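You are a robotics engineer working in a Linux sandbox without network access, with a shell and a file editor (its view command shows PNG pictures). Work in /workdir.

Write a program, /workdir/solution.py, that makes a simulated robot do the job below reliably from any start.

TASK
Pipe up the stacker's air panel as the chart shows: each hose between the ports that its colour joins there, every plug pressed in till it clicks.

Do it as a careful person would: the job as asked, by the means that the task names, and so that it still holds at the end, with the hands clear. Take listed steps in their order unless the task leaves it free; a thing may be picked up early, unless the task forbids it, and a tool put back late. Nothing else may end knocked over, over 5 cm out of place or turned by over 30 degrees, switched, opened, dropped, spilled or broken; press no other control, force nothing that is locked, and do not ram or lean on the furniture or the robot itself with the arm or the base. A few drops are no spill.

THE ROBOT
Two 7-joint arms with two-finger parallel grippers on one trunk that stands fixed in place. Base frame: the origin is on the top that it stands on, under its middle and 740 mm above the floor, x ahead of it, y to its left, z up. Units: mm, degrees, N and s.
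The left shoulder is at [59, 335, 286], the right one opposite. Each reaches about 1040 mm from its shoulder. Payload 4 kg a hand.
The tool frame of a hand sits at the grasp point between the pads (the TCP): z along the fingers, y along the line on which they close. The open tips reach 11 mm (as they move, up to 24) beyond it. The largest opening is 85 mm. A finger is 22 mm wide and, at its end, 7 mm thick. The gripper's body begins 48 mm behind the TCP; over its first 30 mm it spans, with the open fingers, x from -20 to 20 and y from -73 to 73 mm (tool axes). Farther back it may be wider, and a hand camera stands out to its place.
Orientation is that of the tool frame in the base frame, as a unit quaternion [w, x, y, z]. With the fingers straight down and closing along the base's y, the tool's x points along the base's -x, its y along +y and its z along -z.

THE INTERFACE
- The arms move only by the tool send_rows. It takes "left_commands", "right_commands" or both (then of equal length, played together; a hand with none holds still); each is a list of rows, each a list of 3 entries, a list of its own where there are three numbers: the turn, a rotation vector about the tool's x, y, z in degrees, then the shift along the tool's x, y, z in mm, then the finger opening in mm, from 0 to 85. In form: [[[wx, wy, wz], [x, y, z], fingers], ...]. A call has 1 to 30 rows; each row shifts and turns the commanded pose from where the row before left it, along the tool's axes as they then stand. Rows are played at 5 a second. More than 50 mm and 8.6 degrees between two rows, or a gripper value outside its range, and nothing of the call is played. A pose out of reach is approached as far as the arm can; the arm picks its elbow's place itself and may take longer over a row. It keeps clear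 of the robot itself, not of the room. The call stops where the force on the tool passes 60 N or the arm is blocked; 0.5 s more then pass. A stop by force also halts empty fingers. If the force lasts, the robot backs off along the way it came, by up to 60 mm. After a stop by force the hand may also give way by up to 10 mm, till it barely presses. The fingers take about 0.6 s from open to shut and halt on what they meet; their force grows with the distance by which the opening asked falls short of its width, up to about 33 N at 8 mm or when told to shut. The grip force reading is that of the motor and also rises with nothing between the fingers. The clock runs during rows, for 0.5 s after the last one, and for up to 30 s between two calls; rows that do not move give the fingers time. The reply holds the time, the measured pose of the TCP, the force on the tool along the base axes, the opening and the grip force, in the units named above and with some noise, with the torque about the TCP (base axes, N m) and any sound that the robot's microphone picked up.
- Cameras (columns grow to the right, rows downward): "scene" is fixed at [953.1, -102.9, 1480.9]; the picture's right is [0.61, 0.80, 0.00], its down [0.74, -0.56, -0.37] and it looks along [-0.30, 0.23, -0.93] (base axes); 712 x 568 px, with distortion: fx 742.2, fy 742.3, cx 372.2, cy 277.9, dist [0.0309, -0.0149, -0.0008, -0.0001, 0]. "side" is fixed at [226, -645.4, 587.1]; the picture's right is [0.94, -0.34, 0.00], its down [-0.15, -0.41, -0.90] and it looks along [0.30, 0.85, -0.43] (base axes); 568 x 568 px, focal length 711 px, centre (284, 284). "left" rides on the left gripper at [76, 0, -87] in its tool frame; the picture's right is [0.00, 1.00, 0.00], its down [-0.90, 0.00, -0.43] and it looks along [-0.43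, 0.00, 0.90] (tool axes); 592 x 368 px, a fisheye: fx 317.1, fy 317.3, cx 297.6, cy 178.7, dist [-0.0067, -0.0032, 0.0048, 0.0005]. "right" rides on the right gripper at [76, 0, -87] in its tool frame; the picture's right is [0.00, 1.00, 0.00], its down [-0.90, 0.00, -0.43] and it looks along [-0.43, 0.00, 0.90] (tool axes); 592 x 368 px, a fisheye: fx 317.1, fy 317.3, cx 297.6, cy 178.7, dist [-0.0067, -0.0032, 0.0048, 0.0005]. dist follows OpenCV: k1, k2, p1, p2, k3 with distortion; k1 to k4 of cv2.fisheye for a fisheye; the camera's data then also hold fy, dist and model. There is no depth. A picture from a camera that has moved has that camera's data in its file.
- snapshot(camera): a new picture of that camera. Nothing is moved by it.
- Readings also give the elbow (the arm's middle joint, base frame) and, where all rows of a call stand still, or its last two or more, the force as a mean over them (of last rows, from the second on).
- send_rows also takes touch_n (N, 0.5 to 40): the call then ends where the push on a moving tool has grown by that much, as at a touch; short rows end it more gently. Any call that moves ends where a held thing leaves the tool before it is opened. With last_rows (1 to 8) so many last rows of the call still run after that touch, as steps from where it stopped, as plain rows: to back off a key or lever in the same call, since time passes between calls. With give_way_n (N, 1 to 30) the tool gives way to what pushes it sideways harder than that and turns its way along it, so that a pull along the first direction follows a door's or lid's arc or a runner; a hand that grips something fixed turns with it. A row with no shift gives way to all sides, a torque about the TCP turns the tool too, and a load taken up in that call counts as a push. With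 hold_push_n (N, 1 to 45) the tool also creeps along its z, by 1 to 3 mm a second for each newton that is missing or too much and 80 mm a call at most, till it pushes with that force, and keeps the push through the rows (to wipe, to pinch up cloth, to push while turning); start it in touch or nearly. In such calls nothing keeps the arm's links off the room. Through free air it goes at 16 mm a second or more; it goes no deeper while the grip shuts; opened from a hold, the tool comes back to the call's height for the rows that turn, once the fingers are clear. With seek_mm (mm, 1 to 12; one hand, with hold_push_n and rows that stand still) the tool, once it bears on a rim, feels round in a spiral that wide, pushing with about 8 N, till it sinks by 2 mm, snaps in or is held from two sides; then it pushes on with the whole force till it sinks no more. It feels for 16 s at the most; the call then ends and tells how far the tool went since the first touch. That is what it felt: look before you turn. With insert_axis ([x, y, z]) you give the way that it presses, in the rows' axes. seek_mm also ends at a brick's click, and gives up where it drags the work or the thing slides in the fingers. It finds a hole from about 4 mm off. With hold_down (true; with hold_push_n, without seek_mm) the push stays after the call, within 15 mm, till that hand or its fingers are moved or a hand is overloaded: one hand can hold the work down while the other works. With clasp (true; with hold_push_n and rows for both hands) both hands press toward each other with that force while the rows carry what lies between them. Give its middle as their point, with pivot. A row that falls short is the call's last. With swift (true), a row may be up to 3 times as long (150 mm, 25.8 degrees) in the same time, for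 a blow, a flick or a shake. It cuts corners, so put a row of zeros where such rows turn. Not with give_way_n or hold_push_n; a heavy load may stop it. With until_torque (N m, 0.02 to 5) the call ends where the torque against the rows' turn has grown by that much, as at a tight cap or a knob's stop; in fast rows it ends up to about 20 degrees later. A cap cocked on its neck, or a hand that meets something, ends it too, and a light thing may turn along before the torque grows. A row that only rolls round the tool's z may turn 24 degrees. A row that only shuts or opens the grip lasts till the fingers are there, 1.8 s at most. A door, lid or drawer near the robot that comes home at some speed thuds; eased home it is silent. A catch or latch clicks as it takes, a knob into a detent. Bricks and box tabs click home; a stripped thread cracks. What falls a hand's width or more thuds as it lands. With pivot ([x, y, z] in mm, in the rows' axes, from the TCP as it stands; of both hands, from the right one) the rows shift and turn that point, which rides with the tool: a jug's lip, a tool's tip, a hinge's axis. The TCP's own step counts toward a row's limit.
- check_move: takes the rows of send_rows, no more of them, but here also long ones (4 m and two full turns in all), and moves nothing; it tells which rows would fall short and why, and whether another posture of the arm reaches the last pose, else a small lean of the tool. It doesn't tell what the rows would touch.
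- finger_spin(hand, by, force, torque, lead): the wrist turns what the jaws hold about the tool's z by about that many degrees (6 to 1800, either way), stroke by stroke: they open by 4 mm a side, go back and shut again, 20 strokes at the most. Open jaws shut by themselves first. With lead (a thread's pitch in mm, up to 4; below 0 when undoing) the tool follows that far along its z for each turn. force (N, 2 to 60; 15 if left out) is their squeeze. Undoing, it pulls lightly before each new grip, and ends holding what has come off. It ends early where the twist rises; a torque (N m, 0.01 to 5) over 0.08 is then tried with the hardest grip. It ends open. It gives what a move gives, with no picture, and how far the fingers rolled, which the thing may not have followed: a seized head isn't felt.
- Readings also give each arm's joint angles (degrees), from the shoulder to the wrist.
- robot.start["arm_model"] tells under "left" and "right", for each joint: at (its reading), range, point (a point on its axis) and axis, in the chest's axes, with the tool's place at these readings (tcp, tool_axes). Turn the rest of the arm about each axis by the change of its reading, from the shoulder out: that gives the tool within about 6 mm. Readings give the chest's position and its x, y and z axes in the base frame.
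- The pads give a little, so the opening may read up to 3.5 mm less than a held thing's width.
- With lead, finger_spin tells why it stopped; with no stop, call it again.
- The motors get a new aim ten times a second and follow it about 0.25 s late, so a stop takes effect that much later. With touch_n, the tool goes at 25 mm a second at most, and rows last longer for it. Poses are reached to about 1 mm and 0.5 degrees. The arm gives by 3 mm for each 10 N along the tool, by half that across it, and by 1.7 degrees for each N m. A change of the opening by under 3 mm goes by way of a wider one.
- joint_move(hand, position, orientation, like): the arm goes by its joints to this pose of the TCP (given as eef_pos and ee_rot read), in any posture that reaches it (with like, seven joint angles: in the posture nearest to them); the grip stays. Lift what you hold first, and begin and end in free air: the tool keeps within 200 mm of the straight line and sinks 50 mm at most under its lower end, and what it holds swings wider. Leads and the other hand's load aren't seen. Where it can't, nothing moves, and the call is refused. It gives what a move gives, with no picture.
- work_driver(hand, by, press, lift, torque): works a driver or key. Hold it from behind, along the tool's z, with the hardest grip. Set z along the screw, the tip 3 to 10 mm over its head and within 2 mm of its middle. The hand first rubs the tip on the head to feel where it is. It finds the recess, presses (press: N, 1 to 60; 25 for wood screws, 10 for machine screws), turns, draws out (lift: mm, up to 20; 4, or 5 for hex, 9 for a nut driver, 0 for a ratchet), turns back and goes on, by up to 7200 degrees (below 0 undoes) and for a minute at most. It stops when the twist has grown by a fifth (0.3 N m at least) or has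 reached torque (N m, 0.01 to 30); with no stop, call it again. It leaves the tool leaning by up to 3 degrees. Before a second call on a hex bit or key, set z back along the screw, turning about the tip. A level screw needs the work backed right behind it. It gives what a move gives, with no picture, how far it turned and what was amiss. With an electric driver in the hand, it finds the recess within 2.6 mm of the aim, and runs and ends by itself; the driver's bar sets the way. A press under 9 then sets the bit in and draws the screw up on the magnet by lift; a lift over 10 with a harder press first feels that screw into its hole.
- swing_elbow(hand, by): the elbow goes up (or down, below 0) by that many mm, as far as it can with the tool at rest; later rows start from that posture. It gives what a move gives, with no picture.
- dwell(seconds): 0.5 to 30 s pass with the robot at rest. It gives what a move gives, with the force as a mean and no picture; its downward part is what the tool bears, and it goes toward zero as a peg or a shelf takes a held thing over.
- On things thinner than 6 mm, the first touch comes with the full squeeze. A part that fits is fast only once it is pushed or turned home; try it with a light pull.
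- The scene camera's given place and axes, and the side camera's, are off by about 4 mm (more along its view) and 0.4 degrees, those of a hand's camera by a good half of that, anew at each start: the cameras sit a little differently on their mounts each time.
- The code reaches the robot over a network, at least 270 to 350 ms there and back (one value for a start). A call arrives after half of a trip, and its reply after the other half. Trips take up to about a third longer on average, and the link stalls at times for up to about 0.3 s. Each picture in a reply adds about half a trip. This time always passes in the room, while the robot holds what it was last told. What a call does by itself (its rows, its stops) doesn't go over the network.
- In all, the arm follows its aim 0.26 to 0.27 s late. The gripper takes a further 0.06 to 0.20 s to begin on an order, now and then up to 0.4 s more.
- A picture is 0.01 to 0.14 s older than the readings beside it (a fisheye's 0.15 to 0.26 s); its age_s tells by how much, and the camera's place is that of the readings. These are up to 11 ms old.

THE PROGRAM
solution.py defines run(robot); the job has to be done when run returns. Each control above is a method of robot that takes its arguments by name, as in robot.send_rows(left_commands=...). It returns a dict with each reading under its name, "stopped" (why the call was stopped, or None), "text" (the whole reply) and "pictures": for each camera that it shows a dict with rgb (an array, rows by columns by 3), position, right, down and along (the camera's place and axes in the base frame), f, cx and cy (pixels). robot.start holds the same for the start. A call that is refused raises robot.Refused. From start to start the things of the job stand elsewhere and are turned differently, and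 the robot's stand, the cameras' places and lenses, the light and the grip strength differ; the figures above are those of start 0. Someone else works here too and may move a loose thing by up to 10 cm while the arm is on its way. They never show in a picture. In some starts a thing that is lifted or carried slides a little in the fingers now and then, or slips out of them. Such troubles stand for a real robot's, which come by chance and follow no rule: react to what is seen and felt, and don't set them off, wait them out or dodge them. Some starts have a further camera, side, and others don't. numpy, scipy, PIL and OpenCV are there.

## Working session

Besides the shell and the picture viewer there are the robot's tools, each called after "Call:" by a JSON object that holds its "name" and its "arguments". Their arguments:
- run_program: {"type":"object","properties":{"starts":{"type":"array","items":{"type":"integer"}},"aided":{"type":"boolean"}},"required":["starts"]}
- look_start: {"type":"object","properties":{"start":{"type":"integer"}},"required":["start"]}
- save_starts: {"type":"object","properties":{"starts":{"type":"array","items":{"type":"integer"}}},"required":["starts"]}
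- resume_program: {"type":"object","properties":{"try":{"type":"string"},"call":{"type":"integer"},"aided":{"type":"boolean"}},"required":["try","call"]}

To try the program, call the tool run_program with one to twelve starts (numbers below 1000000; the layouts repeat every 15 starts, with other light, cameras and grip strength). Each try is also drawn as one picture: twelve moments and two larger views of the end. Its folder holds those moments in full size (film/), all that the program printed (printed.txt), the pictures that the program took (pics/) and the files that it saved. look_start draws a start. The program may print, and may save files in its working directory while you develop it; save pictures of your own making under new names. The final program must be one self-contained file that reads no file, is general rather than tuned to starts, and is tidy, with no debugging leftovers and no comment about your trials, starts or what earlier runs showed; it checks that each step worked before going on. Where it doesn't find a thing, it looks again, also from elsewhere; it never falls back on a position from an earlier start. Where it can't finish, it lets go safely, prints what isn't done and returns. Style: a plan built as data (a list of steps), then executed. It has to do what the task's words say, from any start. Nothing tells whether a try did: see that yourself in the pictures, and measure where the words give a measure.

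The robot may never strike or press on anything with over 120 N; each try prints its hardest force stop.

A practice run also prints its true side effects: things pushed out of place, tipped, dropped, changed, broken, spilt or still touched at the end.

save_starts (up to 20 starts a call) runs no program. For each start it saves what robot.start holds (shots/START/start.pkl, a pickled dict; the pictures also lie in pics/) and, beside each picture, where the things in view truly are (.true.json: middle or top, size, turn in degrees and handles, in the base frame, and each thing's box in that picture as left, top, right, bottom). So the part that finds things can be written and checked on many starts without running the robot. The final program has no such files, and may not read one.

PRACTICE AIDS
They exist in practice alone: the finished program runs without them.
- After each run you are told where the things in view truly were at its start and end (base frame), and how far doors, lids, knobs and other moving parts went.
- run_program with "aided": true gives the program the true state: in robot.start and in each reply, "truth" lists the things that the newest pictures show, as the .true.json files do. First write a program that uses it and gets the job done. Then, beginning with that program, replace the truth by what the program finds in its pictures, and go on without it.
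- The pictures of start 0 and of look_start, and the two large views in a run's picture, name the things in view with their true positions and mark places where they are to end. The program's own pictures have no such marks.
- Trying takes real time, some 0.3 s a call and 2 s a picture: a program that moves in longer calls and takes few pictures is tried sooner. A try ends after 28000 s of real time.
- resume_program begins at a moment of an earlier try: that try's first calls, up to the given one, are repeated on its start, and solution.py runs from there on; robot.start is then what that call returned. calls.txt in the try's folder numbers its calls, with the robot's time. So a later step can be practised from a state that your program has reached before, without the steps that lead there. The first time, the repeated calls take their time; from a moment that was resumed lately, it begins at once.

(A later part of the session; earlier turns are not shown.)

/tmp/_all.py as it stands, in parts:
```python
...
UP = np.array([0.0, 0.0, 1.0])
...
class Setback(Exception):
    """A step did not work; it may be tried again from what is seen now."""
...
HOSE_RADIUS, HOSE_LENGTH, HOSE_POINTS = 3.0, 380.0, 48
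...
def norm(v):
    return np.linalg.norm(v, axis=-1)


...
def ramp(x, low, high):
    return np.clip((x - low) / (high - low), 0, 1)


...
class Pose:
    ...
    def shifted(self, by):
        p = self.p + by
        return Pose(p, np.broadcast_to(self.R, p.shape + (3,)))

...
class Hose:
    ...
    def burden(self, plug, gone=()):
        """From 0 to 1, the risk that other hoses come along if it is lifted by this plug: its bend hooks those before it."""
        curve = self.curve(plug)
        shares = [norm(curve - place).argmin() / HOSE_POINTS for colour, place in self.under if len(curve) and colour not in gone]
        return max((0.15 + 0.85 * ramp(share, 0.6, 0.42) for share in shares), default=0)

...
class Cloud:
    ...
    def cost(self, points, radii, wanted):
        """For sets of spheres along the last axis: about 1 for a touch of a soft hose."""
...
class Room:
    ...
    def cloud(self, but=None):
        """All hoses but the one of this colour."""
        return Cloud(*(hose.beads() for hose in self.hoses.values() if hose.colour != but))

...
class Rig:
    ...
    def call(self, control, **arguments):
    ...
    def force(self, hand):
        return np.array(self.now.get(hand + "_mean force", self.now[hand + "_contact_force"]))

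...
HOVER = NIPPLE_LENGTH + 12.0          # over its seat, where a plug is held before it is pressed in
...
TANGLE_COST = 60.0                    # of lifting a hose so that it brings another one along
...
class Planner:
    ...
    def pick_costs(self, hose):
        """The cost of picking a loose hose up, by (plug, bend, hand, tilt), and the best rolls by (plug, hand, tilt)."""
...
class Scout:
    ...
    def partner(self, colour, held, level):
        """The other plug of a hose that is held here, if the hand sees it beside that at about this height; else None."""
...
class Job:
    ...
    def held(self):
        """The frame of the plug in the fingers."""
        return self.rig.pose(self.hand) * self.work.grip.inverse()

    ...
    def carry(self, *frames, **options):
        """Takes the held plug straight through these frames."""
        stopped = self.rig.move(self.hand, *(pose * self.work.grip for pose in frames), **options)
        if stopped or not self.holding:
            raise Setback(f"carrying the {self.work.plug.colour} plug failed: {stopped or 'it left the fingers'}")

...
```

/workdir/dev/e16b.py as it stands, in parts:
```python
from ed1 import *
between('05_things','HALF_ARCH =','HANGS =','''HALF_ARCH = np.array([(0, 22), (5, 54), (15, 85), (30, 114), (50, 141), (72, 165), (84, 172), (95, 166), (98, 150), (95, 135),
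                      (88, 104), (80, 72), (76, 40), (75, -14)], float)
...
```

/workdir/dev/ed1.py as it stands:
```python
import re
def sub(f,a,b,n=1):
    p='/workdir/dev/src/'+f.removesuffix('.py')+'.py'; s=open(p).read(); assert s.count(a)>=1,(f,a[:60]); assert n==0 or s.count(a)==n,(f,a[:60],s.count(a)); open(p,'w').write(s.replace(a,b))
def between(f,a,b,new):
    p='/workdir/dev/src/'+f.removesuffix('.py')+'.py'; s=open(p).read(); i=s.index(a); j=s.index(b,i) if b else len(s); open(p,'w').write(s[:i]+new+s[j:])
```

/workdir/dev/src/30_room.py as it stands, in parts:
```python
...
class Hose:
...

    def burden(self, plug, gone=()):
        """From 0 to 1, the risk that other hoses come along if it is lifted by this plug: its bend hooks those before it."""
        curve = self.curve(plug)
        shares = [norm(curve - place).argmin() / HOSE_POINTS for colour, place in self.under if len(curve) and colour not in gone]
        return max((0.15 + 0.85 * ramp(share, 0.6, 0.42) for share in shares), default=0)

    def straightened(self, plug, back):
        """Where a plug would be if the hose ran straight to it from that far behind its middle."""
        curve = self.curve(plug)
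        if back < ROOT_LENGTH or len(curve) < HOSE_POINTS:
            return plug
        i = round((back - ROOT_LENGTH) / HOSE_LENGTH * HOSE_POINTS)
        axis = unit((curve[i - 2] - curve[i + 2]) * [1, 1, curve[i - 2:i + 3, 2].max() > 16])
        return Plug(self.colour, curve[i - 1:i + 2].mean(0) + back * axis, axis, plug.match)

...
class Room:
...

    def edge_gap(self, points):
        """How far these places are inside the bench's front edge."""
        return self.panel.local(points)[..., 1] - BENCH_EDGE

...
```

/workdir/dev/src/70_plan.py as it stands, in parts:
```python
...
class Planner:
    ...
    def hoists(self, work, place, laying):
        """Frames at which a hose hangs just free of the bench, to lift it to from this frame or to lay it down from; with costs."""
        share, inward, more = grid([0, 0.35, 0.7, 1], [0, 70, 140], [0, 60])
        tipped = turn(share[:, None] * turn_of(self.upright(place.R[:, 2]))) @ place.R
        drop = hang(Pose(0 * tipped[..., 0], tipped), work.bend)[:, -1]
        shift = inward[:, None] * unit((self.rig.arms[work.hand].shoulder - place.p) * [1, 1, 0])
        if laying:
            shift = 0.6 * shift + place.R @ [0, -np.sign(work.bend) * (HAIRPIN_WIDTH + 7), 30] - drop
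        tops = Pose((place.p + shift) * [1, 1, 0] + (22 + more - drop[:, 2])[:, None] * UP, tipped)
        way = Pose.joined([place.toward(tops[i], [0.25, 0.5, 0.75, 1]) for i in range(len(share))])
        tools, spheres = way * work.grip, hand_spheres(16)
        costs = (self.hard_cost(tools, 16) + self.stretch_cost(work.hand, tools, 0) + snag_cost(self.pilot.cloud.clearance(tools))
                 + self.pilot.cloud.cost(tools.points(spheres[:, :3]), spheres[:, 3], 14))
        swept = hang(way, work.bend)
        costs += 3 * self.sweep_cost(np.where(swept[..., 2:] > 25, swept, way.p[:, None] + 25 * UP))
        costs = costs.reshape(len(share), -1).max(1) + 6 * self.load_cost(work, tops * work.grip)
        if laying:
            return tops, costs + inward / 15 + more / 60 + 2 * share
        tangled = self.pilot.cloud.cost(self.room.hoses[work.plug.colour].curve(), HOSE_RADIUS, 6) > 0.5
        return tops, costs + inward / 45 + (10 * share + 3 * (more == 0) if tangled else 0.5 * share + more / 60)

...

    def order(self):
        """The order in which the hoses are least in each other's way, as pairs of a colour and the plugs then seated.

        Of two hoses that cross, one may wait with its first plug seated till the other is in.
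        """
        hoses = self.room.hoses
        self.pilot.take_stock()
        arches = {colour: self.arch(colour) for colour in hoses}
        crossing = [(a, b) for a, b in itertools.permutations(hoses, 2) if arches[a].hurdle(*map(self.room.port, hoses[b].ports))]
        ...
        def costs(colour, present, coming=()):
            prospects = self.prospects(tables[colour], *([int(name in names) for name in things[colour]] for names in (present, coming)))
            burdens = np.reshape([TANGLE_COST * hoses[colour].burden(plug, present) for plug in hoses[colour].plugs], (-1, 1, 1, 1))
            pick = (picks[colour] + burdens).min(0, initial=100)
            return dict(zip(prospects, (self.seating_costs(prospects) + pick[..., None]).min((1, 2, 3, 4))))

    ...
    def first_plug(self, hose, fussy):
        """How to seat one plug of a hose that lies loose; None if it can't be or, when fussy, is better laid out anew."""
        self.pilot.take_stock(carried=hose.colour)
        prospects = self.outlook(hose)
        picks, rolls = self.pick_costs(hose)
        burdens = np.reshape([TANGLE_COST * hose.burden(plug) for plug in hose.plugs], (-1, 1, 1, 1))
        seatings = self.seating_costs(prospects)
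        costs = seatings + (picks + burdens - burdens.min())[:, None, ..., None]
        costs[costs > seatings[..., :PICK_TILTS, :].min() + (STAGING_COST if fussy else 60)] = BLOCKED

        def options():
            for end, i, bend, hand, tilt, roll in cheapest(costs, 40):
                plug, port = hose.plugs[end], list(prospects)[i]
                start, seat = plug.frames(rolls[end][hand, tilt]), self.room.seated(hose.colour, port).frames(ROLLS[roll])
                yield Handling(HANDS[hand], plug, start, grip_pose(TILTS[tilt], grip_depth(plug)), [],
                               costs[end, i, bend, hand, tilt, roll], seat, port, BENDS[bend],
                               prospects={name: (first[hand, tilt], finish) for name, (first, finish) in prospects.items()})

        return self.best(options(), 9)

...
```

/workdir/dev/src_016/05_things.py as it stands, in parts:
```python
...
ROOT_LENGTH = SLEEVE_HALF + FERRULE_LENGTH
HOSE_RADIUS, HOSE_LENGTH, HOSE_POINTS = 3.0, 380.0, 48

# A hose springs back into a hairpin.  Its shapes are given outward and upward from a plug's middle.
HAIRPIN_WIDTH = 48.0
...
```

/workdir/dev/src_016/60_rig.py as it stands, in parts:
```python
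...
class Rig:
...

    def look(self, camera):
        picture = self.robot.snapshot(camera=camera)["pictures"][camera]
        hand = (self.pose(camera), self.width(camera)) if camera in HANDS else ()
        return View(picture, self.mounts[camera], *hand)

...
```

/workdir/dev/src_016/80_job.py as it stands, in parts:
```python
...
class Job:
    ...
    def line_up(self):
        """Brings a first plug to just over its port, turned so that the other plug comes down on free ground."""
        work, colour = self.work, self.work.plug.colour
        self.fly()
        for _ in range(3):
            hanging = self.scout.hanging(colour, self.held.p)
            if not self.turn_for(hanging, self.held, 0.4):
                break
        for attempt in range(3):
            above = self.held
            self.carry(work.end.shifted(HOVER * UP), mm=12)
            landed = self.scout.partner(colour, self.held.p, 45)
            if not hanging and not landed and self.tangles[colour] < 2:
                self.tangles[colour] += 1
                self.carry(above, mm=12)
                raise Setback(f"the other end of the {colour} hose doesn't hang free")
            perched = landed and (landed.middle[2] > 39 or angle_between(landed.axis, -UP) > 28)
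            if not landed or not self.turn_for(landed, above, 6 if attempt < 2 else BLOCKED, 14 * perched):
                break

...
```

```bash
cd /workdir/dev; cat src/75_watch.py src/57_trace.py
```

```text
# ---------------------------------------------------------------- looking about

class Scout:
    """Keeps the room up to date with the cameras, using one hand at a time."""

    def __init__(self, rig, room, pilot):
        self.rig, self.room, self.pilot = rig, room, pilot
        self.survey = Survey(room, rig.mounts)
        self.hand, self.surveyed = "left", set()
        self.views = []          # the hands' latest pictures
        self.readings = None     # the robot's, at the newest of these
        self.scene_panel = None  # where the scene camera puts the panel

    def look(self):
        """What the hand's camera shows from where it is."""
        if self.readings is not self.rig.now or self.views[-1].mount is not self.rig.mounts[self.hand]:
            self.views, self.readings = self.views[-7:] + [self.rig.look(self.hand)], self.rig.now
        return self.views[-1]

    def look_at(self, target, *sides, **rate):
        self.pilot.aim(self.hand, target, *sides, **rate)
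        return self.look()

    def look_anew(self, target, distances, elevations, old):
        """Looks at a place from close by, past whatever could hide it, and from another side than in these pictures."""
        sights = [view.pose.p - target for view in old if view.shows(target) and norm(view.pose.p - target) < 400]

        def rate(tools):
            eyes = tools.points([HAND_EYE])[:, 0] - target
            lines = target + unit(eyes)[:, None] * np.arange(24, 130, 12)[:, None]
            hidden = (12 * shortfall(self.room.bench_gap(lines - 10 * UP).min(-1).clip(0), 5)
                      + 2 * self.room.cloud().cost(lines, 2, 8).clip(0, 4) + 12 * unit(eyes)[:, 2] * (min(elevations) < 45))
            return norm(eyes) / 30 + hidden + sum(25 * shortfall(angle_between(eyes, sight), 70) for sight in sights)

        return self.look_at(target, distances, elevations, rate=rate)

    def scene(self):
        """A picture of the scene camera, which is set right by where the panel has been found to be."""
        view = self.rig.look("scene")
        if self.scene_panel is not None:
            view.mount.correction = view.given.inverse() * self.room.panel * self.scene_panel.inverse() * view.given
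        return view

    def use(self, hand):
        """Goes on with this hand, the other one out of its way."""
        if hand != self.hand:
            self.pilot.park(self.hand)
            self.hand = hand
        if hand not in self.surveyed:
            self.survey_ports()

    # ---- the panel and the chart

    def find_panel(self):
        """With the scene camera; failing that, also with the hands' cameras while the arms stand elsewhere."""
        room = self.room
        room.panel = self.scene_panel = find_panel(self.rig.look("scene"))
        for hand, aside in itertools.product(HANDS, (0, -220, 220)):
            if room.panel is None:
                with contextlib.suppress(Unreachable):
                    self.pilot.stand_at(hand, self.rig.home[hand].shifted(np.array([[-40, aside, 60], [-120, aside, 90], [0, aside, 0]])))
                self.scene_panel = find_panel(self.rig.look("scene"))
                room.panel = self.scene_panel or find_panel(self.rig.look(hand))
        if room.panel is None:
            raise Setback("the panel isn't in view")
        room.claim(room.panel.points([(x, y, 0) for x in PANEL_BLOCKS[0, :2] for y in PANEL_BLOCKS[0, 2:4]]))
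        self.hand = min(HANDS, key=lambda hand: norm(self.rig.arms[hand].shoulder - room.panel.p))
        self.pilot.park(other_hand(self.hand))

    @staticmethod
    def unlike(views):
        """A cost for tool poses that are turned like those of these pictures."""
        return lambda tools: sum(8 * shortfall(norm(turn_of(view.tool.R.T @ tools.R)), 130) for view in views)

    def read_chart(self):
        """Finds the chart and learns from it which ports each colour joins."""
        room, colours = self.room, {}
        for attempt in range(6):
            target = room.panel.points([0, 350, 130]) if room.chart is None else room.chart.points([0, 70, 125])
            front = bearing(-room.panel.R[:, 1]) + np.array([-30, 0, 30])
            view = self.look_at(target, [360 + 25 * attempt], [45, 55], front, rate=self.unlike(self.views))
            chart = find_chart(view, norm(view.pose.p - target))
            if chart is not None:
                room.chart = chart
                colours.update(read_chart(view, chart))
            for colour, hose in room.hoses.items():
                hose.ports = [port for port in colours if colours[port] == colour]
            if all(len(hose.ports) == 2 for hose in room.hoses.values()):
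                room.claim(room.chart.points([[-CHART_HALF_WIDTH, 0, 0], [CHART_HALF_WIDTH, 0, 0]]))
                return
        raise Setback("the chart can't be read")

    def survey_ports(self):
        """Looks at the ports from several sides, to learn the panel's pose and how the hand's camera sits."""
        taken, count = [], 0
        for attempt in range(7):
            shift, distance = [(0, 270), (-70, 210), (70, 210)][attempt % 3]
            with contextlib.suppress(Unreachable):
                taken.append(self.look_at(self.room.panel.points(PANEL_MIDDLE + [shift, 0, 0]), distance + np.array([0, 60, 120]),
                                          [55, 70, 85], range(0, 360, 45), rate=self.unlike(taken)))
                count += self.survey.add(taken[-1], 7 if count else 14) >= 2
            if count >= 3:
                break
        if not count:
            raise Setback("the ports can't be made out")
        self.surveyed.add(self.hand)

    def gaping(self, view, plug):
        """Whether a picture shows the open mouth of the port in which this plug should sit."""
        mouth = self.room.port(plug.port)
        sight = view.pose.p - mouth
        return (view.shows(mouth + 9 * heading(np.arange(0, 360, 60))).all() and norm(sight) < 400
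                and 0.3 < unit(sight)[2] < 0.87 and find_mouth(view, mouth, 2.0) is not None
                and view.sample(view.layer(plug.colour), plug.at(np.arange(-9, 4))).mean() < 0.4)

    def check_ports(self):
        """Looks till each seated plug has been seen in its port, and notes those that are out or may be unlatched."""
        doubted, gone, views = [plug for hose in self.room.hoses.values() for plug in hose.seated], [], []
        pops, self.rig.pops = self.rig.pops, 0
        for attempt in range(8):
            if not doubted:
                break
            near = [plug.middle for plug in doubted if norm(plug.middle - doubted[attempt % len(doubted)].middle) < 210]
            with contextlib.suppress(Unreachable):
                views.append(view := self.look_anew(np.mean(near, 0), [270, 320, 370], [38, 50], views))
                gone += [plug for plug in doubted if self.gaping(view, plug)]
                doubted = [plug for plug in doubted if plug not in gone
                           and plug_match(view, plug.colour, plug.at(np.array([-1.0, 1.0])), np.array([-UP, -UP])).max() < 0.22]
        lost = gone + doubted
        for hose in self.room.hoses.values():
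            for plug in hose.seated:
                plug.tugged |= pops > len(lost) or any(other in lost for other in hose.seated)
            hose.plugs = [plug for plug in hose.plugs if plug not in lost]

    # ---- the hoses

    def find_hoses(self):
        """Notes where the hoses lie, with a look from above at those that lie close together."""
        room, scene, seen = self.room, self.scene(), []
        self.note_hoses(scene)
        for hose in room.hoses.values():
            curve = hose.curve()
            if len(curve) and room.cloud(hose.colour).cost(curve, HOSE_RADIUS, 15) > 0:
                if all(norm(curve.mean(0) - place) > 110 for place in seen):
                    seen.append(curve.mean(0))
                    with contextlib.suppress(Unreachable):
                        self.look_anew(seen[-1], [300, 340], [72, 86], ())
        if seen:
            self.note_hoses(scene)

    def note_hoses(self, scene):
        """Takes the hoses to lie where this picture and the hand's latest ones show them."""
        room = self.room
        for colour, hose in room.hoses.items():
            spotted = spot_lying(scene, colour, room.may_hold_plug, 4)
            for view in self.views:
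                spotted += [settle([view], plug, room) for plug in spot_lying(view, colour, room.may_hold_plug) if plug.match > 0.35]
            support = {plug: plug.match + 0.5 * sum(other.match ** 2 for other in spotted if norm(other.middle - plug.middle) < 14)
                       + 0.3 * bool(plug.views) for plug in spotted if plug.match > 0.42}
            hose.plugs = apart(sorted(support, key=support.get, reverse=True))[:2]
            self.trace_lying(hose, self.views + [scene])

    def trace_lying(self, hose, views):
        """Notes how a hose runs over the bench, and what lies on it."""
        trace_hose(views, hose)
        hose.under = crossings(views, hose, [other for other in self.room.hoses.values() if other is not hose and not other.seated])
        self.room.claim(hose.beads()[:, :3])

    def refresh(self, hose, dismissed=()):
        """Brings a hose's loose plugs up to date with what the hand sees, and returns those that it sees."""
        view, room = self.look(), self.room
        if any(view in plug.views for plug in hose.loose):
            return [plug for plug in hose.loose if view in plug.views]

        def allowed(points):
            free = [norm(points - plug.middle) > 18 for plug in [*hose.seated, *dismissed]]
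            near = [norm(points - plug.middle) < 0.8 * HOSE_LENGTH for plug in hose.seated]
            return np.all([room.may_hold_plug(points), points[..., 2] > -25, *free, *near], 0)

        fresh, known = spot(view, hose.colour, room, allowed), []
        for plug, anchor in itertools.product(fresh, hose.seated):
            plug.match *= 1 - 0.35 * ramp(norm(plug.middle - anchor.middle), 110, 200)
        for plug in hose.loose:
            if view.shows(plug.at(np.array([-10, 10]))).all() and norm(plug.middle - view.pose.p) < 420:
                plug = follow_up(view, plug, fresh, room) or replace(plug, match=0.6 * plug.match)
            known.append(plug)
        seen = distinct([plug for plug in known + fresh if view in plug.views and plug.match > 0.36], view)
        plugs = sorted(seen + [plug for plug in known if view not in plug.views and plug.match > 0.3], key=lambda plug: -plug.match)
        if hose.seated and len(self.views) > 1 and not any(map(certain, plugs[:1])):
            sought = seek(self.views[-5:], hose.seated[0], allowed)
            if sought and (certain(sought) or sought.match > max([0.5] + [plug.match - 0.15 for plug in plugs])):
                plugs.insert(0, sought)
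        hose.plugs = apart(hose.seated + plugs)[:2]
        return [plug for plug in hose.loose if view in plug.views]

    def leads(self, hose):
        """The places at which to seek a hose's loose plugs, the likeliest first."""
        room = self.room
        if hose.seated:
            anchor = hose.seated[0].middle
            for first in (0, 45):
                yield from [anchor] * 4 + list(anchor + 130 * heading(np.arange(first, 360, 90)) - 20 * UP)
            return
        for _ in range(2):
            plugs = apart(distinct(spot_lying(scene := self.scene(), hose.colour, room.may_hold_plug, 4), scene), 120)
            yield from (plug.middle for plug in plugs[:2] if plug.match > 0.4)
            yield room.panel.points(PANEL_MIDDLE)
            self.pilot.park(self.hand)
        x, y = grid([-330, 270, -30, -520, 440], [-50, 170, 350])
        places = room.panel.points(np.stack([x, y, 0 * x + SLEEVE_RADIUS], -1))
        yield from places[room.may_hold_plug(places) & (room.outside(places) < 150)]

    def locate(self, hose):
        """Looks till one of a hose's loose plugs is known for certain, and the other one if it is near."""
        leads, dismissed, looked, close_looks, looked_round = self.leads(hose), [], [], 0, False
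        for _ in range(24):
            sure = [plug for plug in self.refresh(hose, dismissed) if certain(plug)]
            if sure and (len(hose.seated + sure) == 2 or close_looks >= 2 or close_looks and all(p.flat for p in hose.loose)):
                if len(hose.plugs) == 1 and not looked_round:
                    looked_round = True
                    with contextlib.suppress(Unreachable):
                        self.look_anew(sure[0].at(-70), [370, 430], [60, 80], ())
                    continue
                return self.follow(hose)
            if close_looks >= 4:
                dismissed, hose.plugs, close_looks = dismissed[-2:] + hose.loose, hose.seated, 0
            looked = looked[-3:] + [self.look()]
            if hose.loose:
                plug, close_looks = hose.loose[0], close_looks + 1
                target = np.mean([p.middle for p in hose.loose if norm(p.middle - plug.middle) < 130], 0)
                sides = [170, 220, 280], [55, 75] if plug.lying else [30, 42, 55]
            else:
                target, sides = next(leads, None), ([280, 340], [32, 44, 56] if hose.seated else [60, 80])
                if target is None:
                    break
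            with contextlib.suppress(Unreachable):
                self.look_anew(target, *sides, looked)
        raise Stuck(f"no loose {hose.colour} plug can be made out")

    def follow(self, hose):
        """Traces a hose whose plugs are known, with more looks at one that is plugged in and doesn't stand as usual."""
        scene = self.scene()
        if not hose.seated:
            return self.trace_lying(hose, self.views[-4:] + [scene])
        trace_hose(self.views[-4:] + [scene], hose)
        if hose.loose[0].axis[2] > -0.8 or norm(hose.curve() - usual_curve(*hose.plugs)).max() > 30:
            for _ in range(2):
                with contextlib.suppress(Unreachable):
                    self.look_anew(hose.curve().mean(0), [340, 400], [40, 60, 80], self.views[-3:])
                trace_hose(self.views[-5:] + [scene], hose)

    def partner(self, colour, held, level):
        """The other plug of a hose that is held here, if the hand sees it beside that at about this height; else None."""
        def allowed(points):
            return (np.abs(norm((points - held)[..., :2]) - 95) < 65) & (np.abs(points[..., 2] - level) < 65)

        view = self.look()
        return (next((plug for plug in spot(view, colour, self.room, allowed) if plug.match > 0.45), None)
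                or spot_upright(view, colour, held * [1, 1, 0] + level * UP))

    def hanging(self, colour, held):
        """That plug once it has stopped swinging in the air, or None."""
        plug = None
        for look, wait in enumerate((3, 1, 1, 2, 2)):
            self.rig.call("dwell", seconds=wait)
            before, plug = plug, self.partner(colour, held, held[2] - 115)
            if look and (plug is before or plug and before and abs(wrap(bearing(plug.middle - held) - bearing(before.middle - held))) < 12):
                break
        return plug

# ---------------------------------------------------------------- following a hose through the pictures

STRIDES = 32


def hose_signs(views, colour, points, courses):
    """How much the pictures speak for a hose that passes these points on these courses, or against it."""
    signs = 0
    for view in views:
        across = np.cross(courses, unit(points - view.pose.p))
        flank = unit(across) * (HOSE_RADIUS + 2.5 + 1.2 * view.pixel_size(points))[:, None]
        values = view.sample(view.layer(colour) + 2 * view.free, points + np.multiply.outer([-0.2, 0.2, -1.2, 1.2], flank)) - 2
        ridge = ramp(contrast(colour, values[:2].max(0), values[2:].max(0)), 0.05, 0.5)
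        signs = signs + (values.min(0) > -0.001) * (ridge - 0.3) * norm(across) * ramp(view.pixel_size(points), 5, 1)
    return signs


def feel_along(views, plug, usual, trust, flat):
    """The likeliest ways of a hose from a plug, a stride for each of its usual places, with their last courses and scores."""
    paths, courses, scores, stride = plug.root[None, None], -plug.axis[None], np.zeros(1), HOSE_LENGTH / STRIDES
    for place in usual:
        old = np.resize(np.arange(len(paths)), 7000)
        bends = RNG.standard_normal((len(old), 3)) * RNG.uniform(0.05, 0.4, (len(old), 1)) * [1, 1, 0.3 if flat else 1]
        new = unit(courses[old] + bends)
        ends = paths[old, -1] + stride * new
        totals = (scores[old] + hose_signs(views, plug.colour, ends - 0.3 * stride * new, new)
                  - trust * ramp(norm(ends - place), 0, 110) ** 1.5 - (angle_between(new, courses[old]) / 42) ** 2
                  - 3 * ramp(ends[:, 2], 2, -6) - 0.8 * flat * ramp(ends[:, 2], 5, 25))
        order = np.argsort(-totals)
        cells = np.rint(np.hstack([ends / 3.5, new / 0.2]))[order] @ 601.0 ** np.array([3, 2, 1, 0.66, 0.33, 0])
        keep = order[np.sort(np.unique(cells, return_index=True)[1])[:500]]
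        paths, courses, scores = np.hstack([paths[old[keep]], ends[keep, None]]), new[keep], totals[keep]
    return paths, courses, scores


def trace_hose(views, hose):
    """Notes the path on which the pictures show a hose, followed from each of its plugs that is known."""
    if len(hose.plugs) == 2:
        usual = evenly(usual_curve(*hose.plugs), STRIDES + 1)
        (near, forth, gains), (far, back, more) = (feel_along(views, plug, way[1:STRIDES // 2 + 1], 0.8, not hose.seated)
                                                   for plug, way in zip(hose.plugs, [usual, usual[::-1]]))
        gaps = far[:, -1] - near[:, None, -1]
        scores = gains[:, None] + more - norm(gaps) / 5 - 1.5 * (1 + forth @ back.T)
        i, j = np.unravel_index(scores.argmax(), scores.shape)
        shares = np.linspace(0, 1, STRIDES // 2 + 1)[:, None] ** 3 / 2
        hose.path = evenly(np.vstack([near[i] + shares * gaps[i, j], (far[j] - shares * gaps[i, j])[-2::-1]]))
    elif hose.loose:
        hose.path = evenly(feel_along(views, hose.loose[0], np.zeros((STRIDES, 3)), 0, True)[0][0])


def crossings(views, hose, others):
    """Where the pictures show a hose cut in two by one of these that lies on it, as pairs of a colour and a place."""
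    if hose.traced is None:
        return []
    points, found = evenly(hose.traced, 300), []
    strip = points[:, None] + np.arange(-8, 9)[:, None] * unit(np.cross(np.gradient(points, axis=0), UP))[:, None]
    sharpness = np.array([view.shows(strip).all(1) / view.pixel_size(points) for view in views])

    def along(colour):
        return np.array([view.sample(view.layer(colour), strip) for view in views])[sharpness.argmax(0), np.arange(len(points))]

    whole = np.zeros(len(points), bool)
    own = (along(hose.colour) > 0.45) | (sharpness.max(0) == 0)[:, None]
    for _, first, _, length, _ in cv2.connectedComponentsWithStats(own.astype(np.uint8), connectivity=4)[2][1:]:
        whole[first + 9 * (first > 0):max(0, first + length - 9 * (first + length < len(points)))] = True
    for other in others:
        over = (along(other.colour)[:, 5:-5] > 0.7).sum(1) > 2
        found += [(other.colour, point) for point in points[over & ~whole]]
    return found
```

```bash
cd /workdir/dev; cat > e17d.py <<'EOF'
from ed1 import *
# 1 burden
between('30_room','    def burden(self, plug, gone=()):','    def straightened','')
sub('30_room','''    def edge_gap(self, points):''','''    def burden(self, hose, plug, gone=()):
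        """From 0 to 1, the risk that others come along if a hose is lifted by this plug: it hooks one that it passes under, then over."""
        curve, risks = hose.curve(plug), [0.0]
        for other in (self.hoses[colour] for colour in dict(hose.under) if len(curve) and colour not in gone):
            under, over = ([norm(curve - place).argmin() / HOSE_POINTS for colour, place in lower.under if colour == upper.colour]
                           for lower, upper in ((hose, other), (other, hose)))
            risks.append(1.0 if min(under) + 0.04 < max(over, default=0) else 0.15 + 0.6 * ramp(min(under), 0.6, 0.3))
        return max(risks)

    def edge_gap(self, points):''')
sub('70_plan','TANGLE_COST * hoses[colour].burden(plug, present) for plug in hoses[colour].plugs], (-1, 1, 1, 1))\n            pick = (picks[colour] + burdens).min(0, initial=100)',
 'XX',1)
sub('70_plan','            burdens = np.reshape([XX','            pick = (picks[colour] + self.burden_costs(hoses[colour], present)).min(0, initial=100)')
sub('70_plan','''        picks, rolls = self.pick_costs(hose)
        burdens = np.reshape([TANGLE_COST * hose.burden(plug) for plug in hose.plugs], (-1, 1, 1, 1))
''','''        (picks, rolls), burdens = self.pick_costs(hose), self.burden_costs(hose)
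''')
sub('70_plan','''    def order(self):''','''    def burden_costs(self, hose, gone=()):
        """What the hoses that lie on it add to these costs, but for those that are gone by then."""
        return np.reshape([TANGLE_COST * self.room.burden(hose, plug, gone) for plug in hose.plugs], (-1, 1, 1, 1))

    def order(self):''')
sub('70_plan','TANGLE_COST * hose.burden(plug)','TANGLE_COST * self.room.burden(hose, plug)')
sub('70_plan','''        tangled = self.pilot.cloud.cost(self.room.hoses[work.plug.colour].curve(), HOSE_RADIUS, 6) > 0.5
        return tops, costs + inward / 45 + (10 * share + 3 * (more == 0) if tangled else 0.5 * share + more / 60)''',
'''        hose = self.room.hoses[work.plug.colour]
        tangled = 2 * bool(hose.under) or self.pilot.cloud.cost(hose.curve(), HOSE_RADIUS, 6) > 0.5
        return tops, costs + inward / 45 + (tangled * (10 * share + 3 * (more == 0)) if tangled else 0.5 * share + more / 60)''')
# 2 weigh
sub('60_rig','''    def look(self, camera):''','''    def weigh(self, hand):
        """The weight that hangs from the fingers."""
        loads = []
        for _ in range(8):
            self.call("dwell", seconds=0.5)
            loads.append(-self.force(hand)[2])
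        return np.mean(loads)

    def look(self, camera):''')
sub('05_things','''HOSE_RADIUS, HOSE_LENGTH, HOSE_POINTS = 3.0, 380.0, 48
''','''HOSE_RADIUS, HOSE_LENGTH, HOSE_POINTS = 3.0, 380.0, 48
HOSE_WEIGHT = 0.41
''')
sub('80_job','''        for attempt in range(3):
            above = self.held
            self.carry(work.end.shifted(HOVER * UP), mm=12)
            landed = self.scout.partner(colour, self.held.p, 45)
            if not hanging and not landed and self.tangles[colour] < 2:
                self.tangles[colour] += 1
                self.carry(above, mm=12)
                raise Setback(f"the other end of the {colour} hose doesn't hang free")
''','''        doubtful = not hanging and self.tangles[colour] < 2
        if doubtful and self.rig.weigh(self.hand) > 1.35 * HOSE_WEIGHT:
            self.tangles[colour] += 1
            raise Setback(f"something hangs on the {colour} hose")
        for attempt in range(3):
            above = self.held
            self.carry(work.end.shifted(HOVER * UP), mm=12)
            landed = self.scout.partner(colour, self.held.p, 45)
            if doubtful and not landed:
                self.tangles[colour] += 1
                self.carry(above, mm=12)
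                raise Setback(f"the other end of the {colour} hose doesn't hang free")
''')
EOF
python3 e17d.py; grep -n "burden" src/*.py; cat s3.py | head -40; grep -h "dwell\|mean force" -r ../runs/016_start89/log.txt | head -5; ls ../runs | tail -14
```

```text
src/30_room.py:239:    def burden(self, hose, plug, gone=()):
src/70_plan.py:302:    def burden_costs(self, hose, gone=()):
src/70_plan.py:304:        return np.reshape([TANGLE_COST * self.room.burden(hose, plug, gone) for plug in hose.plugs], (-1, 1, 1, 1))
src/70_plan.py:324:            pick = (picks[colour] + self.burden_costs(hoses[colour], present)).min(0, initial=100)
src/70_plan.py:416:        (picks, rolls), burdens = self.pick_costs(hose), self.burden_costs(hose)
src/70_plan.py:418:        costs = seatings + (picks + burdens - burdens.min())[:, None, ..., None]
src/70_plan.py:605:            costs += TANGLE_COST * self.room.burden(hose, plug)
import re,glob,sys,numpy as np
tot=0;flip=0;rows=[];ref=[];H=np.zeros(8,int)
for f in sorted(sum([glob.glob(f'/workdir/runs/{r}_*/log.txt') for r in sys.argv[1:]],[])):
    last={}; L=open(f).read().split('\n')
    for i,l in enumerate(L):
        if 'refused' in l and 'from [' in l: ref.append(l)
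        m=re.match(r'\s+#(\d+) t=(\d+) cpu \d+ real (\d+) (\w) (dq|rows) (\d+).*?p\[(.*?)\] q\[(.*?)\]',l)
        if not m: continue
        q=np.array(m.group(8).split(),float); h=m.group(4); p=np.array(m.group(7).split(),float)
        if m.group(5)=='dq' and h in last:
            tot+=1; fl=last[h][0][5]*q[5]<0; flip+=fl; dq=int(m.group(6)); H[np.searchsorted([2,4,8,12,20,40,80],dq,'right')]+=1
            if dq>=12: rows.append(f"{f.split('/')[-2][1:].replace('start','')} #{m.group(1)} dq{dq} real {m.group(3)} {last[h][0].astype(int).tolist()}->{q.astype(int).tolist()} z{last[h][1][2]:.0f}->{p[2]:.0f} {'BLOCK' if 'blocked' in l else ''}".replace(', ',','))
        last[h]=(q,p)
print(tot,flip,H,len(ref)); print('\n'.join(rows))
015_start72
015_start74
016_start75
016_start76
016_start77
016_start78
016_start79
016_start80
016_start82
016_start83
016_start85
016_start86
016_start87
016_start89
```

```bash
cd /workdir/dev; cat src/20_arm.py; sed -n 1,145p src/10_geom.py | grep -n "def \|^[A-Z]"
```

```text
# ---------------------------------------------------------------- the arms

def spin(axis, degrees):
    """Rotation matrices about one fixed axis."""
    k = np.cross(np.eye(3), axis)
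    a = np.radians(degrees)[..., None, None]
    return np.eye(3) + np.sin(a) * k + (1 - np.cos(a)) * (k @ k)


def hand_spheres(opening):
    """Spheres (x, y, z, radius) in the tool frame that cover a hand; the pads come first."""
    h = opening / 2
    tip = finger_reach(opening)
    pads = [(x, s * (h + 3.5), tip - z, 3.7) for s in (-1, 1) for x in (-7.5, 0, 7.5) for z in (3.5, 13, 24)]
    links = [(0, s * y, z, r) for s in (-1, 1) for y, z, r in (
        (h + 9, tip - 44, 12), (h + 20, tip - 52, 14), (h / 2 + 42, -50, 15), (h / 4 + 52, -70, 15),
        (h / 2 + 10, -52, 19), (18, -78, 26))]
    body = [(0, 0, z, 41) for z in (-115, -145, -175, -205, -235)]
    fittings = [(-39, y, z, 14) for y in (-10, 10) for z in (-90, -110)] + [(83, 0, -99, 20), (55, 0, -115, 9)]
    module = [(55, y, -150, 19) for y in (-30, 0, 30)]
    return np.array(pads + links + body + fittings + module)


PADS = 18
HAND_HULL = np.unique(ConvexHull([(x, side * y, z) for side in (1, -1) for xs, y, zs in (
    ((-11, 11), 24, (22,)), ((-15, 15), 73, (-42, -78)), ((102,), 14, (-86, -112)), ((73,), 47, (-135, -167)),
    ((-52,), 22, (-82,)), ((-52, 52), 42, (-350,))) for x in xs for z in zs]).equations.round(6), axis=0)
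HAND_EYE = np.array([76.0, 0.0, -87.0])   # a hand camera's place in the tool frame
HAND_GAZE = np.array([-0.30, 0.0, 0.95])  # the middle of what it sees past the fingers


def finger_reach(opening):
    """How far the finger tips stand out beyond the TCP."""
    return 23.8 - 57.15 * (1 - np.sqrt(1 - ((opening / 2 - 5) / 57.15) ** 2))


class Arm:
    """The kinematics of one arm, for choosing postures and checking what its links pass."""

    LINK_RADII = np.array([60, 60, 75, 56, 54, 54, 64, 48])
    ROOT_RADIUS = 52.0  # of the upper arm next to the shoulder, where it is cranked to one side
    ROOT_PLACES = np.array([(50, 25), (85, 22), (120, 12), (155, 0)], float)
    SWIVELS = np.array([-60, -35, -15, 0, 15, 35, 60])

    def __init__(self, model, chest):
        self.axes = np.array(model["axis"]) @ chest.R.T
        self.joints = chest.points(model["point"])
        self.tool = chest * Pose(np.array(model["tcp"]), np.array(model["tool_axes"]).T)
        self.at = np.array(model["at"])
        self.low, self.high = np.array(model["range"]).T
        _, axes, self.straight = self.chain(np.zeros(7))
        self.signs = np.sign([axes[i, 1 if i % 2 else 2] for i in range(7)])
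        self.shoulder = np.append(self.joints[0, :2], self.joints[1, 2])
        self.upper, self.fore = norm(self.joints[3] - self.joints[1]), norm(self.joints[5] - self.joints[3])
        self.hand = norm(self.tool.p - self.joints[5])

    def chain(self, q):
        """The joints' places and axes and the tool's pose at these joint angles."""
        R = np.broadcast_to(np.eye(3), q.shape[:-1] + (3, 3))
        t = np.zeros(q.shape[:-1] + (3,))
        places, axes = [], []
        for i in range(7):
            places.append(R @ self.joints[i] + t)
            axes.append(R @ self.axes[i])
            R = R @ spin(unit(self.axes[i]), q[..., i] - self.at[i])
            t = places[-1] - R @ self.joints[i]
        return np.stack(places, -2), np.stack(axes, -2), Pose(R @ self.tool.p + t, R @ self.tool.R)

    def links(self, q):
        """The centres of the spheres that cover the links, those for the upper arm's root, and the tool's pose."""
        places, axes, tool = self.chain(q)
        shoulder, elbow, wrist = places[..., 1, :], places[..., 3, :], places[..., 5, :]
        centres = [shoulder + s * (elbow - shoulder) for s in (0.45, 0.72, 1)]
        centres += [elbow + s * (wrist - elbow) for s in (0.28, 0.52, 0.76, 1)]
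        root = self.shoulder + self.ROOT_PLACES @ np.stack([unit(elbow - shoulder), axes[..., 1, :]], -2)
        return np.stack(centres + [wrist + 50 * tool.R[..., 2]], -2), root, tool

    def follow(self, q, goal, steps=3):
        """The joint angles nearest to q that reach the goal, and whether they do."""
        q = np.array(q, float)
        for step in range(steps + 1):
            places, axes, tool = self.chain(q)
            twist = 0.5 * np.cross(tool.R, goal.R, axis=-2).sum(-1)
            miss = np.concatenate([goal.p - tool.p, 300 * twist], -1)
            if step == steps:
                return q, norm(miss) < 3
            J = np.concatenate([np.cross(axes, tool.p[..., None, :] - places), 300 * axes], -1)
            q += np.degrees(apply(J, np.linalg.solve(transposed(J) @ J + 40 * np.eye(6), miss[..., None])[..., 0]))

    def spare(self, tools):
        """How much farther than to these poses the arm would reach if it were quite straight."""
        return self.upper + self.fore - norm(tools.backed(self.hand).p - self.shoulder)

    def margin(self, q):
        """Degrees left to the nearest joint limit; a nearly straight elbow or wrist counts as one."""
        limits = np.minimum(q - self.low, self.high - q).min(-1)
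        return np.min([limits, (q[..., 3] - 12) / 1.5, 3.5 + 1.5 * np.abs(q[..., 5])], 0)

    @staticmethod
    def between(start, end):
        """A posture about halfway between two, at which the wrist isn't straight."""
        postures = start + np.array([[0.5], [0.4], [0.6], [0.3], [0.7]]) * (end - start)
        return postures[np.minimum(np.abs(postures[:, 5]), 12).argmax()]

    def postures(self, goals, margin=6):
        """The postures that reach the goals, as (index of the goal, joint angles)."""
        index, swivel = grid(np.arange(len(goals.p)), self.SWIVELS)
        reach = (goals.p - self.hand * goals.R[..., 2] - self.shoulder)[index]
        span = norm(reach)
        near = (span < self.upper + self.fore - 3) & (span > 240)
        index, swivel, reach, span = index[near], swivel[near], reach[near], span[near]
        if not len(index):
            return index, np.zeros((0, 7))
        side = frame(reach, UP)
        along = (self.upper ** 2 - self.fore ** 2 + span ** 2) / (2 * span)
        out = np.sqrt(np.maximum(self.upper ** 2 - along ** 2, 1))
        elbow = apply(side, heading(swivel) * out[:, None] + UP * along[:, None])
        y_axis = np.array([0.0, 1.0, 0.0])
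        found = []
        for lean in (1, -1):
            q1, q2 = bearing(lean * elbow), lean * angle_between(elbow, UP)
            R = spin(UP, q1) @ spin(y_axis, q2)
            forearm = apply(transposed(R), reach - elbow)
            q3, q4 = bearing(self.signs[3] * forearm), self.signs[3] * angle_between(forearm, UP)
            rest = transposed(R @ spin(UP, q3) @ spin(y_axis, q4)) @ goals.R[index] @ self.straight.R.T
            for bend in (1, -1):
                q5, q6 = bearing(bend * rest[..., 2]), bend * angle_between(rest[..., 2], UP)
                q7 = bearing((transposed(spin(UP, q5) @ spin(y_axis, q6)) @ rest)[..., 0])
                found.append(wrap(np.stack([q1, q2, q3, q4, q5, q6, q7], -1) * self.signs))
        index, q = np.tile(index, 4), np.concatenate(found)
        keep = self.margin(q) > margin - 4
        index = index[keep]
        q, reached = self.follow(q[keep], goals[index])
        keep = reached & (self.margin(q) > margin)
        return index[keep], q[keep]


3:def norm(v):
7:def unit(v):
12:def dot(a, b):
16:def heading(degrees):
22:def bearing(v):
26:def wrap(degrees):
30:def angle_between(a, b):
34:def frame(z, x):
41:def turn(rotvec):
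47:def turn_of(R):
52:def apply(R, v):
56:def transposed(R):
60:def ramp(x, low, high):
64:def grid(*axes):
69:def line(a, b, n):
79:    def __getitem__(self, i):
82:    def __mul__(self, other):
86:    def joined(poses):
90:    def inverse(self):
93:    def points(self, local):
96:    def local(self, points):
99:    def shifted(self, by):
103:    def backed(self, by):
106:    def toward(self, other, share):
112:def steps_through(poses, mm, degrees):
121:def level_pose(x, y, yaw):
125:def small_pose(six):
130:def anneal(score, start, spread, rounds=12, size=120):
```

```bash
cd /workdir/dev; grep -n "met something" ../runs/01[3-6]_*/log.txt | cut -c1-160; grep -n -B9 "met something on their way" ../runs/016_start83/log.txt | cut -c1-230 | head -40
```

```text
../runs/013_start33/log.txt:437:!! fit the black hose: the fingers met something on their way to the black plug
../runs/013_start35/log.txt:239:!! fit the red hose: the fingers met something on their way to the red plug
../runs/013_start35/log.txt:258:!! fit the red hose: the fingers met something on their way to the red plug
../runs/013_start35/log.txt:457:!! fit the green hose: the fingers met something on their way to the green plug
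../runs/013_start35/log.txt:579:!! fit the blue hose: the fingers met something on their way to the blue plug
../runs/013_start35/log.txt:597:!! fit the blue hose: the fingers met something on their way to the blue plug
../runs/013_start35/log.txt:616:!! fit the blue hose: the fingers met something on their way to the blue plug
../runs/013_start35/log.txt:631:!! fit the blue hose: the fingers met something on their way to the blue plug
../runs/013_start35/log.txt:646:!! fit the blue hose: the fingers met something on their way to the blue plug
../runs/013_start40/log.txt:782:!! fit the green hose: the fingers met something on their way to the green plug
../runs/013_start41/log.txt:429:!! fit the green hose: the fingers met something on their way to the green plug
../runs/015_start62/log.txt:231:!! fit the yellow hose: the fingers met something on their way to the yellow plug
../runs/015_start62/log.txt:254:!! fit the yellow hose: the fingers met something on their way to the yellow plug
../runs/015_start62/log.txt:320:!! fit the yellow hose: the fingers met something on their way to the yellow plug
../runs/015_start62/log.txt:352:!! fit the yellow hose: the fingers met something on their way to the yellow plug
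../runs/015_start65/log.txt:360:!! fit the green hose: the fingers met something on their way to the green plug
../runs/015_start65/log.txt:466:!! fit the blue hose: the fingers met something on their way to the blue plug
../runs/015_start65/log.txt:480:!! fit the blue hose: the fingers met something on their way to the blue plug
../runs/015_start67/log.txt:310:!! fit the black hose: the fingers met something on their way to the black plug
../runs/015_start68/log.txt:651:!! fit the black hose: the fingers met something on their way to the black plug
../runs/015_start70/log.txt:702:!! fit the green hose: the fingers met something on their way to the green plug
../runs/015_start70/log.txt:721:!! fit the green hose: the fingers met something on their way to the green plug
../runs/015_start71/log.txt:127:!! fit the black hose: the fingers met something on their way to the black plug
../runs/015_start71/log.txt:510:!! fit the green hose: the fingers met something on their way to the green plug
../runs/015_start71/log.txt:657:!! fit the green hose: the fingers met something on their way to the green plug
../runs/015_start71/log.txt:687:!! fit the green hose: the fingers met something on their way to the green plug
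../runs/015_start72/log.txt:514:!! fit the green hose: the fingers met something on their way to the green plug
../runs/015_start72/log.txt:528:!! fit the green hose: the fingers met something on their way to the green plug
../runs/015_start72/log.txt:573:!! fit the green hose: the fingers met something on their way to the green plug
../runs/015_start72/log.txt:611:!! fit the green hose: the fingers met something on their way to the green plug
../runs/015_start72/log.txt:627:!! fit the green hose: the fingers met something on their way to the green plug
../runs/015_start72/log.txt:746:!! fit the green hose: the fingers met something on their way to the green plug
../runs/015_start72/log.txt:759:!! fit the green hose: the fingers met something on their way to the green plug
../runs/015_start72/log.txt:780:!! fit the green hose: the fingers met something on their way to the green plug
../runs/015_start72/log.txt:963:!! fit the green hose: the fingers met something on their way to the green plug
../runs/015_start72/log.txt:979:!! fit the green hose: the fingers met something on their way to the green plug
../runs/015_start72/log.txt:1019:!! fit the green hose: the fingers met something on their way to the green plug
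../runs/015_start72/log.txt:1036:!! fit the green hose: the fingers met something on their way to the green plug
../runs/015_start72/log.txt:1058:!! fit the green hose: the fingers met something on their way to the green plug
../runs/016_start75/log.txt:296:!! fit the black hose: the fingers met something on their way to the black plug
../runs/016_start75/log.txt:2020:!! fit the black hose: the fingers met something on their way to the black plug
../runs/016_start75/log.txt:2450:!! fit the red hose: the fingers met something on their way to the red plug
../runs/016_start75/log.txt:2522:!! fit the red hose: the fingers met something on their way to the red plug
../runs/016_start75/log.txt:2579:!! fit the red hose: the fingers met something on their way to the red plug
../runs/016_start75/log.txt:2657:!! fit the red hose: the fingers met something on their way to the red plug
../runs/016_start75/log.txt:2736:!! fit the red hose: the fingers met something on their way to the red plug
../runs/016_start75/log.txt:2810:!! fit the red hose: the hand met something on its way to the red plug
../runs/016_start80/log.txt:352:!! fit the green hose: the fingers met something on their way to the green plug
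../runs/016_start83/log.txt:153:!! fit the red hose: the fingers met something on their way to the red plug
../runs/016_start83/log.txt:172:!! fit the red hose: the fingers met something on their way to the red plug
../runs/016_start83/log.txt:189:!! fit the red hose: the fingers met something on their way to the red plug
../runs/016_start85/log.txt:481:!! fit the green hose: the fingers met something on their way to the green plug
../runs/016_start85/log.txt:506:!! fit the green hose: the fingers met something on their way to the green plug
../runs/016_start86/log.txt:280:!! fit the green hose: the fingers met something on their way to the green plug
144-   #88 t=334 cpu 2 real 2 l rows 1  p[606.6 137.1  90.8] q[  43   47   14   88 -151  -44   81] F[ 0.1 -0.2 -0. ] w31.6   
145-   #89 t=339 cpu 0 real 4 l dq 2  p[ 728.5 -106.3  293.5] q[ 24  42   1  75 -72  29  96] F[ 0.1  0.2 -0.1] w31.6   
146-   #90 t=344 cpu 0 real 3 l dq 1  p[589.3 117.5  96.6] q[  4  67 -16  43 -11  94 132] F[-0.2 -0.1  0.2] w31.6   
147-   #91 look left (look<refresh<g) cpu 0 true [([572.0, 104.0, 8.0], 126.0, 90), ([556.0, 120.0, 8.0], 137.0, 90)]
148-   refresh [575.  106.2   8. ] ax[-81 -58   0] m1.11 v2f err[1.8 1.3 0. ] tilt 90/90
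149-   #92 t=348 cpu 1 real 3 l rows 7 touch=12 p[588.1 114.   48.8] q[  4  71 -16  43 -10  90 134] F[ 0.  -0.2  0.5] w22.8   
150-      miss [ 1.1 -1.1  0.3] 0.2deg
151-   #93 t=350 cpu 0 real 2 l rows 6 touch=10 p[587.6 114.1  31.1] q[  4  72 -16  44 -10  88 134] F[ 1.9 -1.2  9. ] w22.2   
152-      miss [1.6 0.1 4.6] 0.3deg
153:!! fit the red hose: the fingers met something on their way to the red plug
--
163-   #99 look scene (scene<follow<locate) cpu 1 true [([572.0, 103.0, 8.0], 126.0, 90), ([556.0, 119.0, 8.0], 136.0, 90)]
164-first_plug None
165-staging red left cost 26.5 tilt -15 plug [-210.2  -93.4    7.8] x-from -9 grip [18.5  0.  -6.5] back 0 top [  0.    0.  260.1] -> [-464.8   33.8    8. ] dir 165
166-   #100 t=396 cpu 30 real 23 l dq 0  p[566.4  98.8  94.3] q[30 42 -2 88 21 46 98] F[ 0.2 -0.3  0.4] w31.6   
167-   #101 look left (look<refresh<g) cpu 0 true [([572.0, 103.0, 8.0], 126.0, 90), ([556.0, 119.0, 8.0], 136.0, 90)]
168-   refresh [576.2 106.    7.8] ax[-81 -59   1] m0.90 v1f err[ 3.   2.1 -0.2] tilt 90/90 | [559.8 121.3   7.9] ax[-69 -72   0] m0.87 v2f err[ 2.7  1.2 -0.1] tilt 90/90
169-   #102 t=401 cpu 2 real 3 l rows 7 touch=12 p[576.1 106.6  47.5] q[30 47 -1 88 22 41 97] F[-0.2  0.3 -0.2] w22.5   
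170-   #103 t=403 cpu 0 real 3 l rows 6 touch=10 p[584.  105.6  31.8] q[30 49 -1 88 23 39 96] F[ 1.6 -4.2  7.5] w22.3   
171-      miss [ 2.4 -4.3  5.5] 0.5deg
172:!! fit the red hose: the fingers met something on their way to the red plug
--
180-first_plug None
181-staging red left cost 28.5 tilt -15 plug [-209.8  -96.4    7.7] x-from -8 grip [18.5  0.  -6.5] back 0 top [  0.    0.  259.9] -> [-273.5  137.     8. ] dir 15
182-   #108 t=449 cpu 28 real 26 l dq 1  p[568.4  97.   93.7] q[ 45  44  22  87  -2  45 -66] F[0.2 0.1 0. ] w32.5   
183-   #109 look left (look<refresh<g) cpu 0 true [([574.0, 101.0, 8.0], 127.0, 90), ([556.0, 120.0, 8.0], 136.0, 90)]
184-   refresh [577.  103.3   7.8] ax[-80 -61   1] m1.14 v2f err[ 1.8  1.4 -0.2] tilt 90/90 | [559.1 122.6   7.8] ax[-69 -72   2] m0.95 v2f err[ 2.1  1.6 -0.2] tilt 89/90
185-   #110 t=454 cpu 2 real 3 l rows 6 touch=12 p[579.6 104.3  47.9] q[ 43  48  21  88  -3  39 -65] F[-0.1 -0.2  0.2] w23.6   
186-      miss [1.7 0.2 0.3] 0.3deg
187-   #111 t=456 cpu 0 real 2 l rows 6 touch=10 p[582.8 103.3  31.9] q[ 42  50  20  88  -3  38 -64] F[ 0.6 -3.3  6.6] w23.0   
188-      miss [ 0.5 -4.   5.6] 0.5deg
189:!! fit the red hose: the fingers met something on their way to the red plug
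```

```bash
cd /workdir/dev; for d in ../runs/01[56]_*; do echo "$(basename $d) $(grep -o 't=[0-9]*' $d/log.txt | tail -1) $(grep -c '^!!' $d/log.txt) $(tail -2 $d/printed.txt | tr '\n' ' ' | cut -c1-110)"; done
```

```text
015_start60 t=1176 2 #340 All hoses are in. real 2638 s, cpu 376 s 
015_start61 t=924 1 #286 All hoses are in. real 2101 s, cpu 294 s 
015_start62 t=1890 11 #563 All hoses are in. real 3684 s, cpu 657 s 
015_start63 t=1005 1 #307 All hoses are in. real 2312 s, cpu 341 s 
015_start64 t=1466 2 #420 All hoses are in. real 3028 s, cpu 478 s 
015_start65 t=1421 4 #386 All hoses are in. real 2976 s, cpu 501 s 
015_start67 t=2969 12 #691 Not done: fit the red hose; fit the black hose real 5178 s, cpu 1530 s 
015_start68 t=1478 4 #418 All hoses are in. real 3054 s, cpu 480 s 
015_start70 t=2677 16 #676 Not done: fit the yellow hose real 4863 s, cpu 1043 s 
015_start71 t=2449 15 #676 Not done: fit the green hose real 4468 s, cpu 941 s 
015_start72 t=3023 23 #837 All hoses are in. real 6135 s, cpu 1120 s 
015_start74 t=1381 7 #458 Not done: fit the blue hose real 2829 s, cpu 414 s 
016_start75 t=6054 25 #1438 Not done: fit the red hose; fit the black hose real 9739 s, cpu 2506 s 
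016_start76 t=1208 3 #343 All hoses are in. real 2573 s, cpu 416 s 
016_start77 t=944 1 #307 All hoses are in. real 1930 s, cpu 262 s 
016_start78 t=1986 26 #439 Not done: fit the yellow hose real 3580 s, cpu 1142 s 
016_start79 t=1544 3 #462 All hoses are in. real 2887 s, cpu 462 s 
016_start80 t=1258 2 #372 All hoses are in. real 2578 s, cpu 375 s 
016_start82  4            ^^^^^^^^^^^^^^^^^ AttributeError: 'NoneType' object has no attribute 'points' 
016_start83 t=1336 4 #397 All hoses are in. real 2721 s, cpu 460 s 
016_start85 t=1456 4 #421 All hoses are in. real 2936 s, cpu 483 s 
016_start86 t=1348 3 #384 All hoses are in. real 2819 s, cpu 437 s 
016_start87 t=1297 3 #374 All hoses are in. real 2644 s, cpu 387 s 
016_start89 t=1427 6 #454 Not done: fit the yellow hose real 2713 s, cpu 430 s 
```

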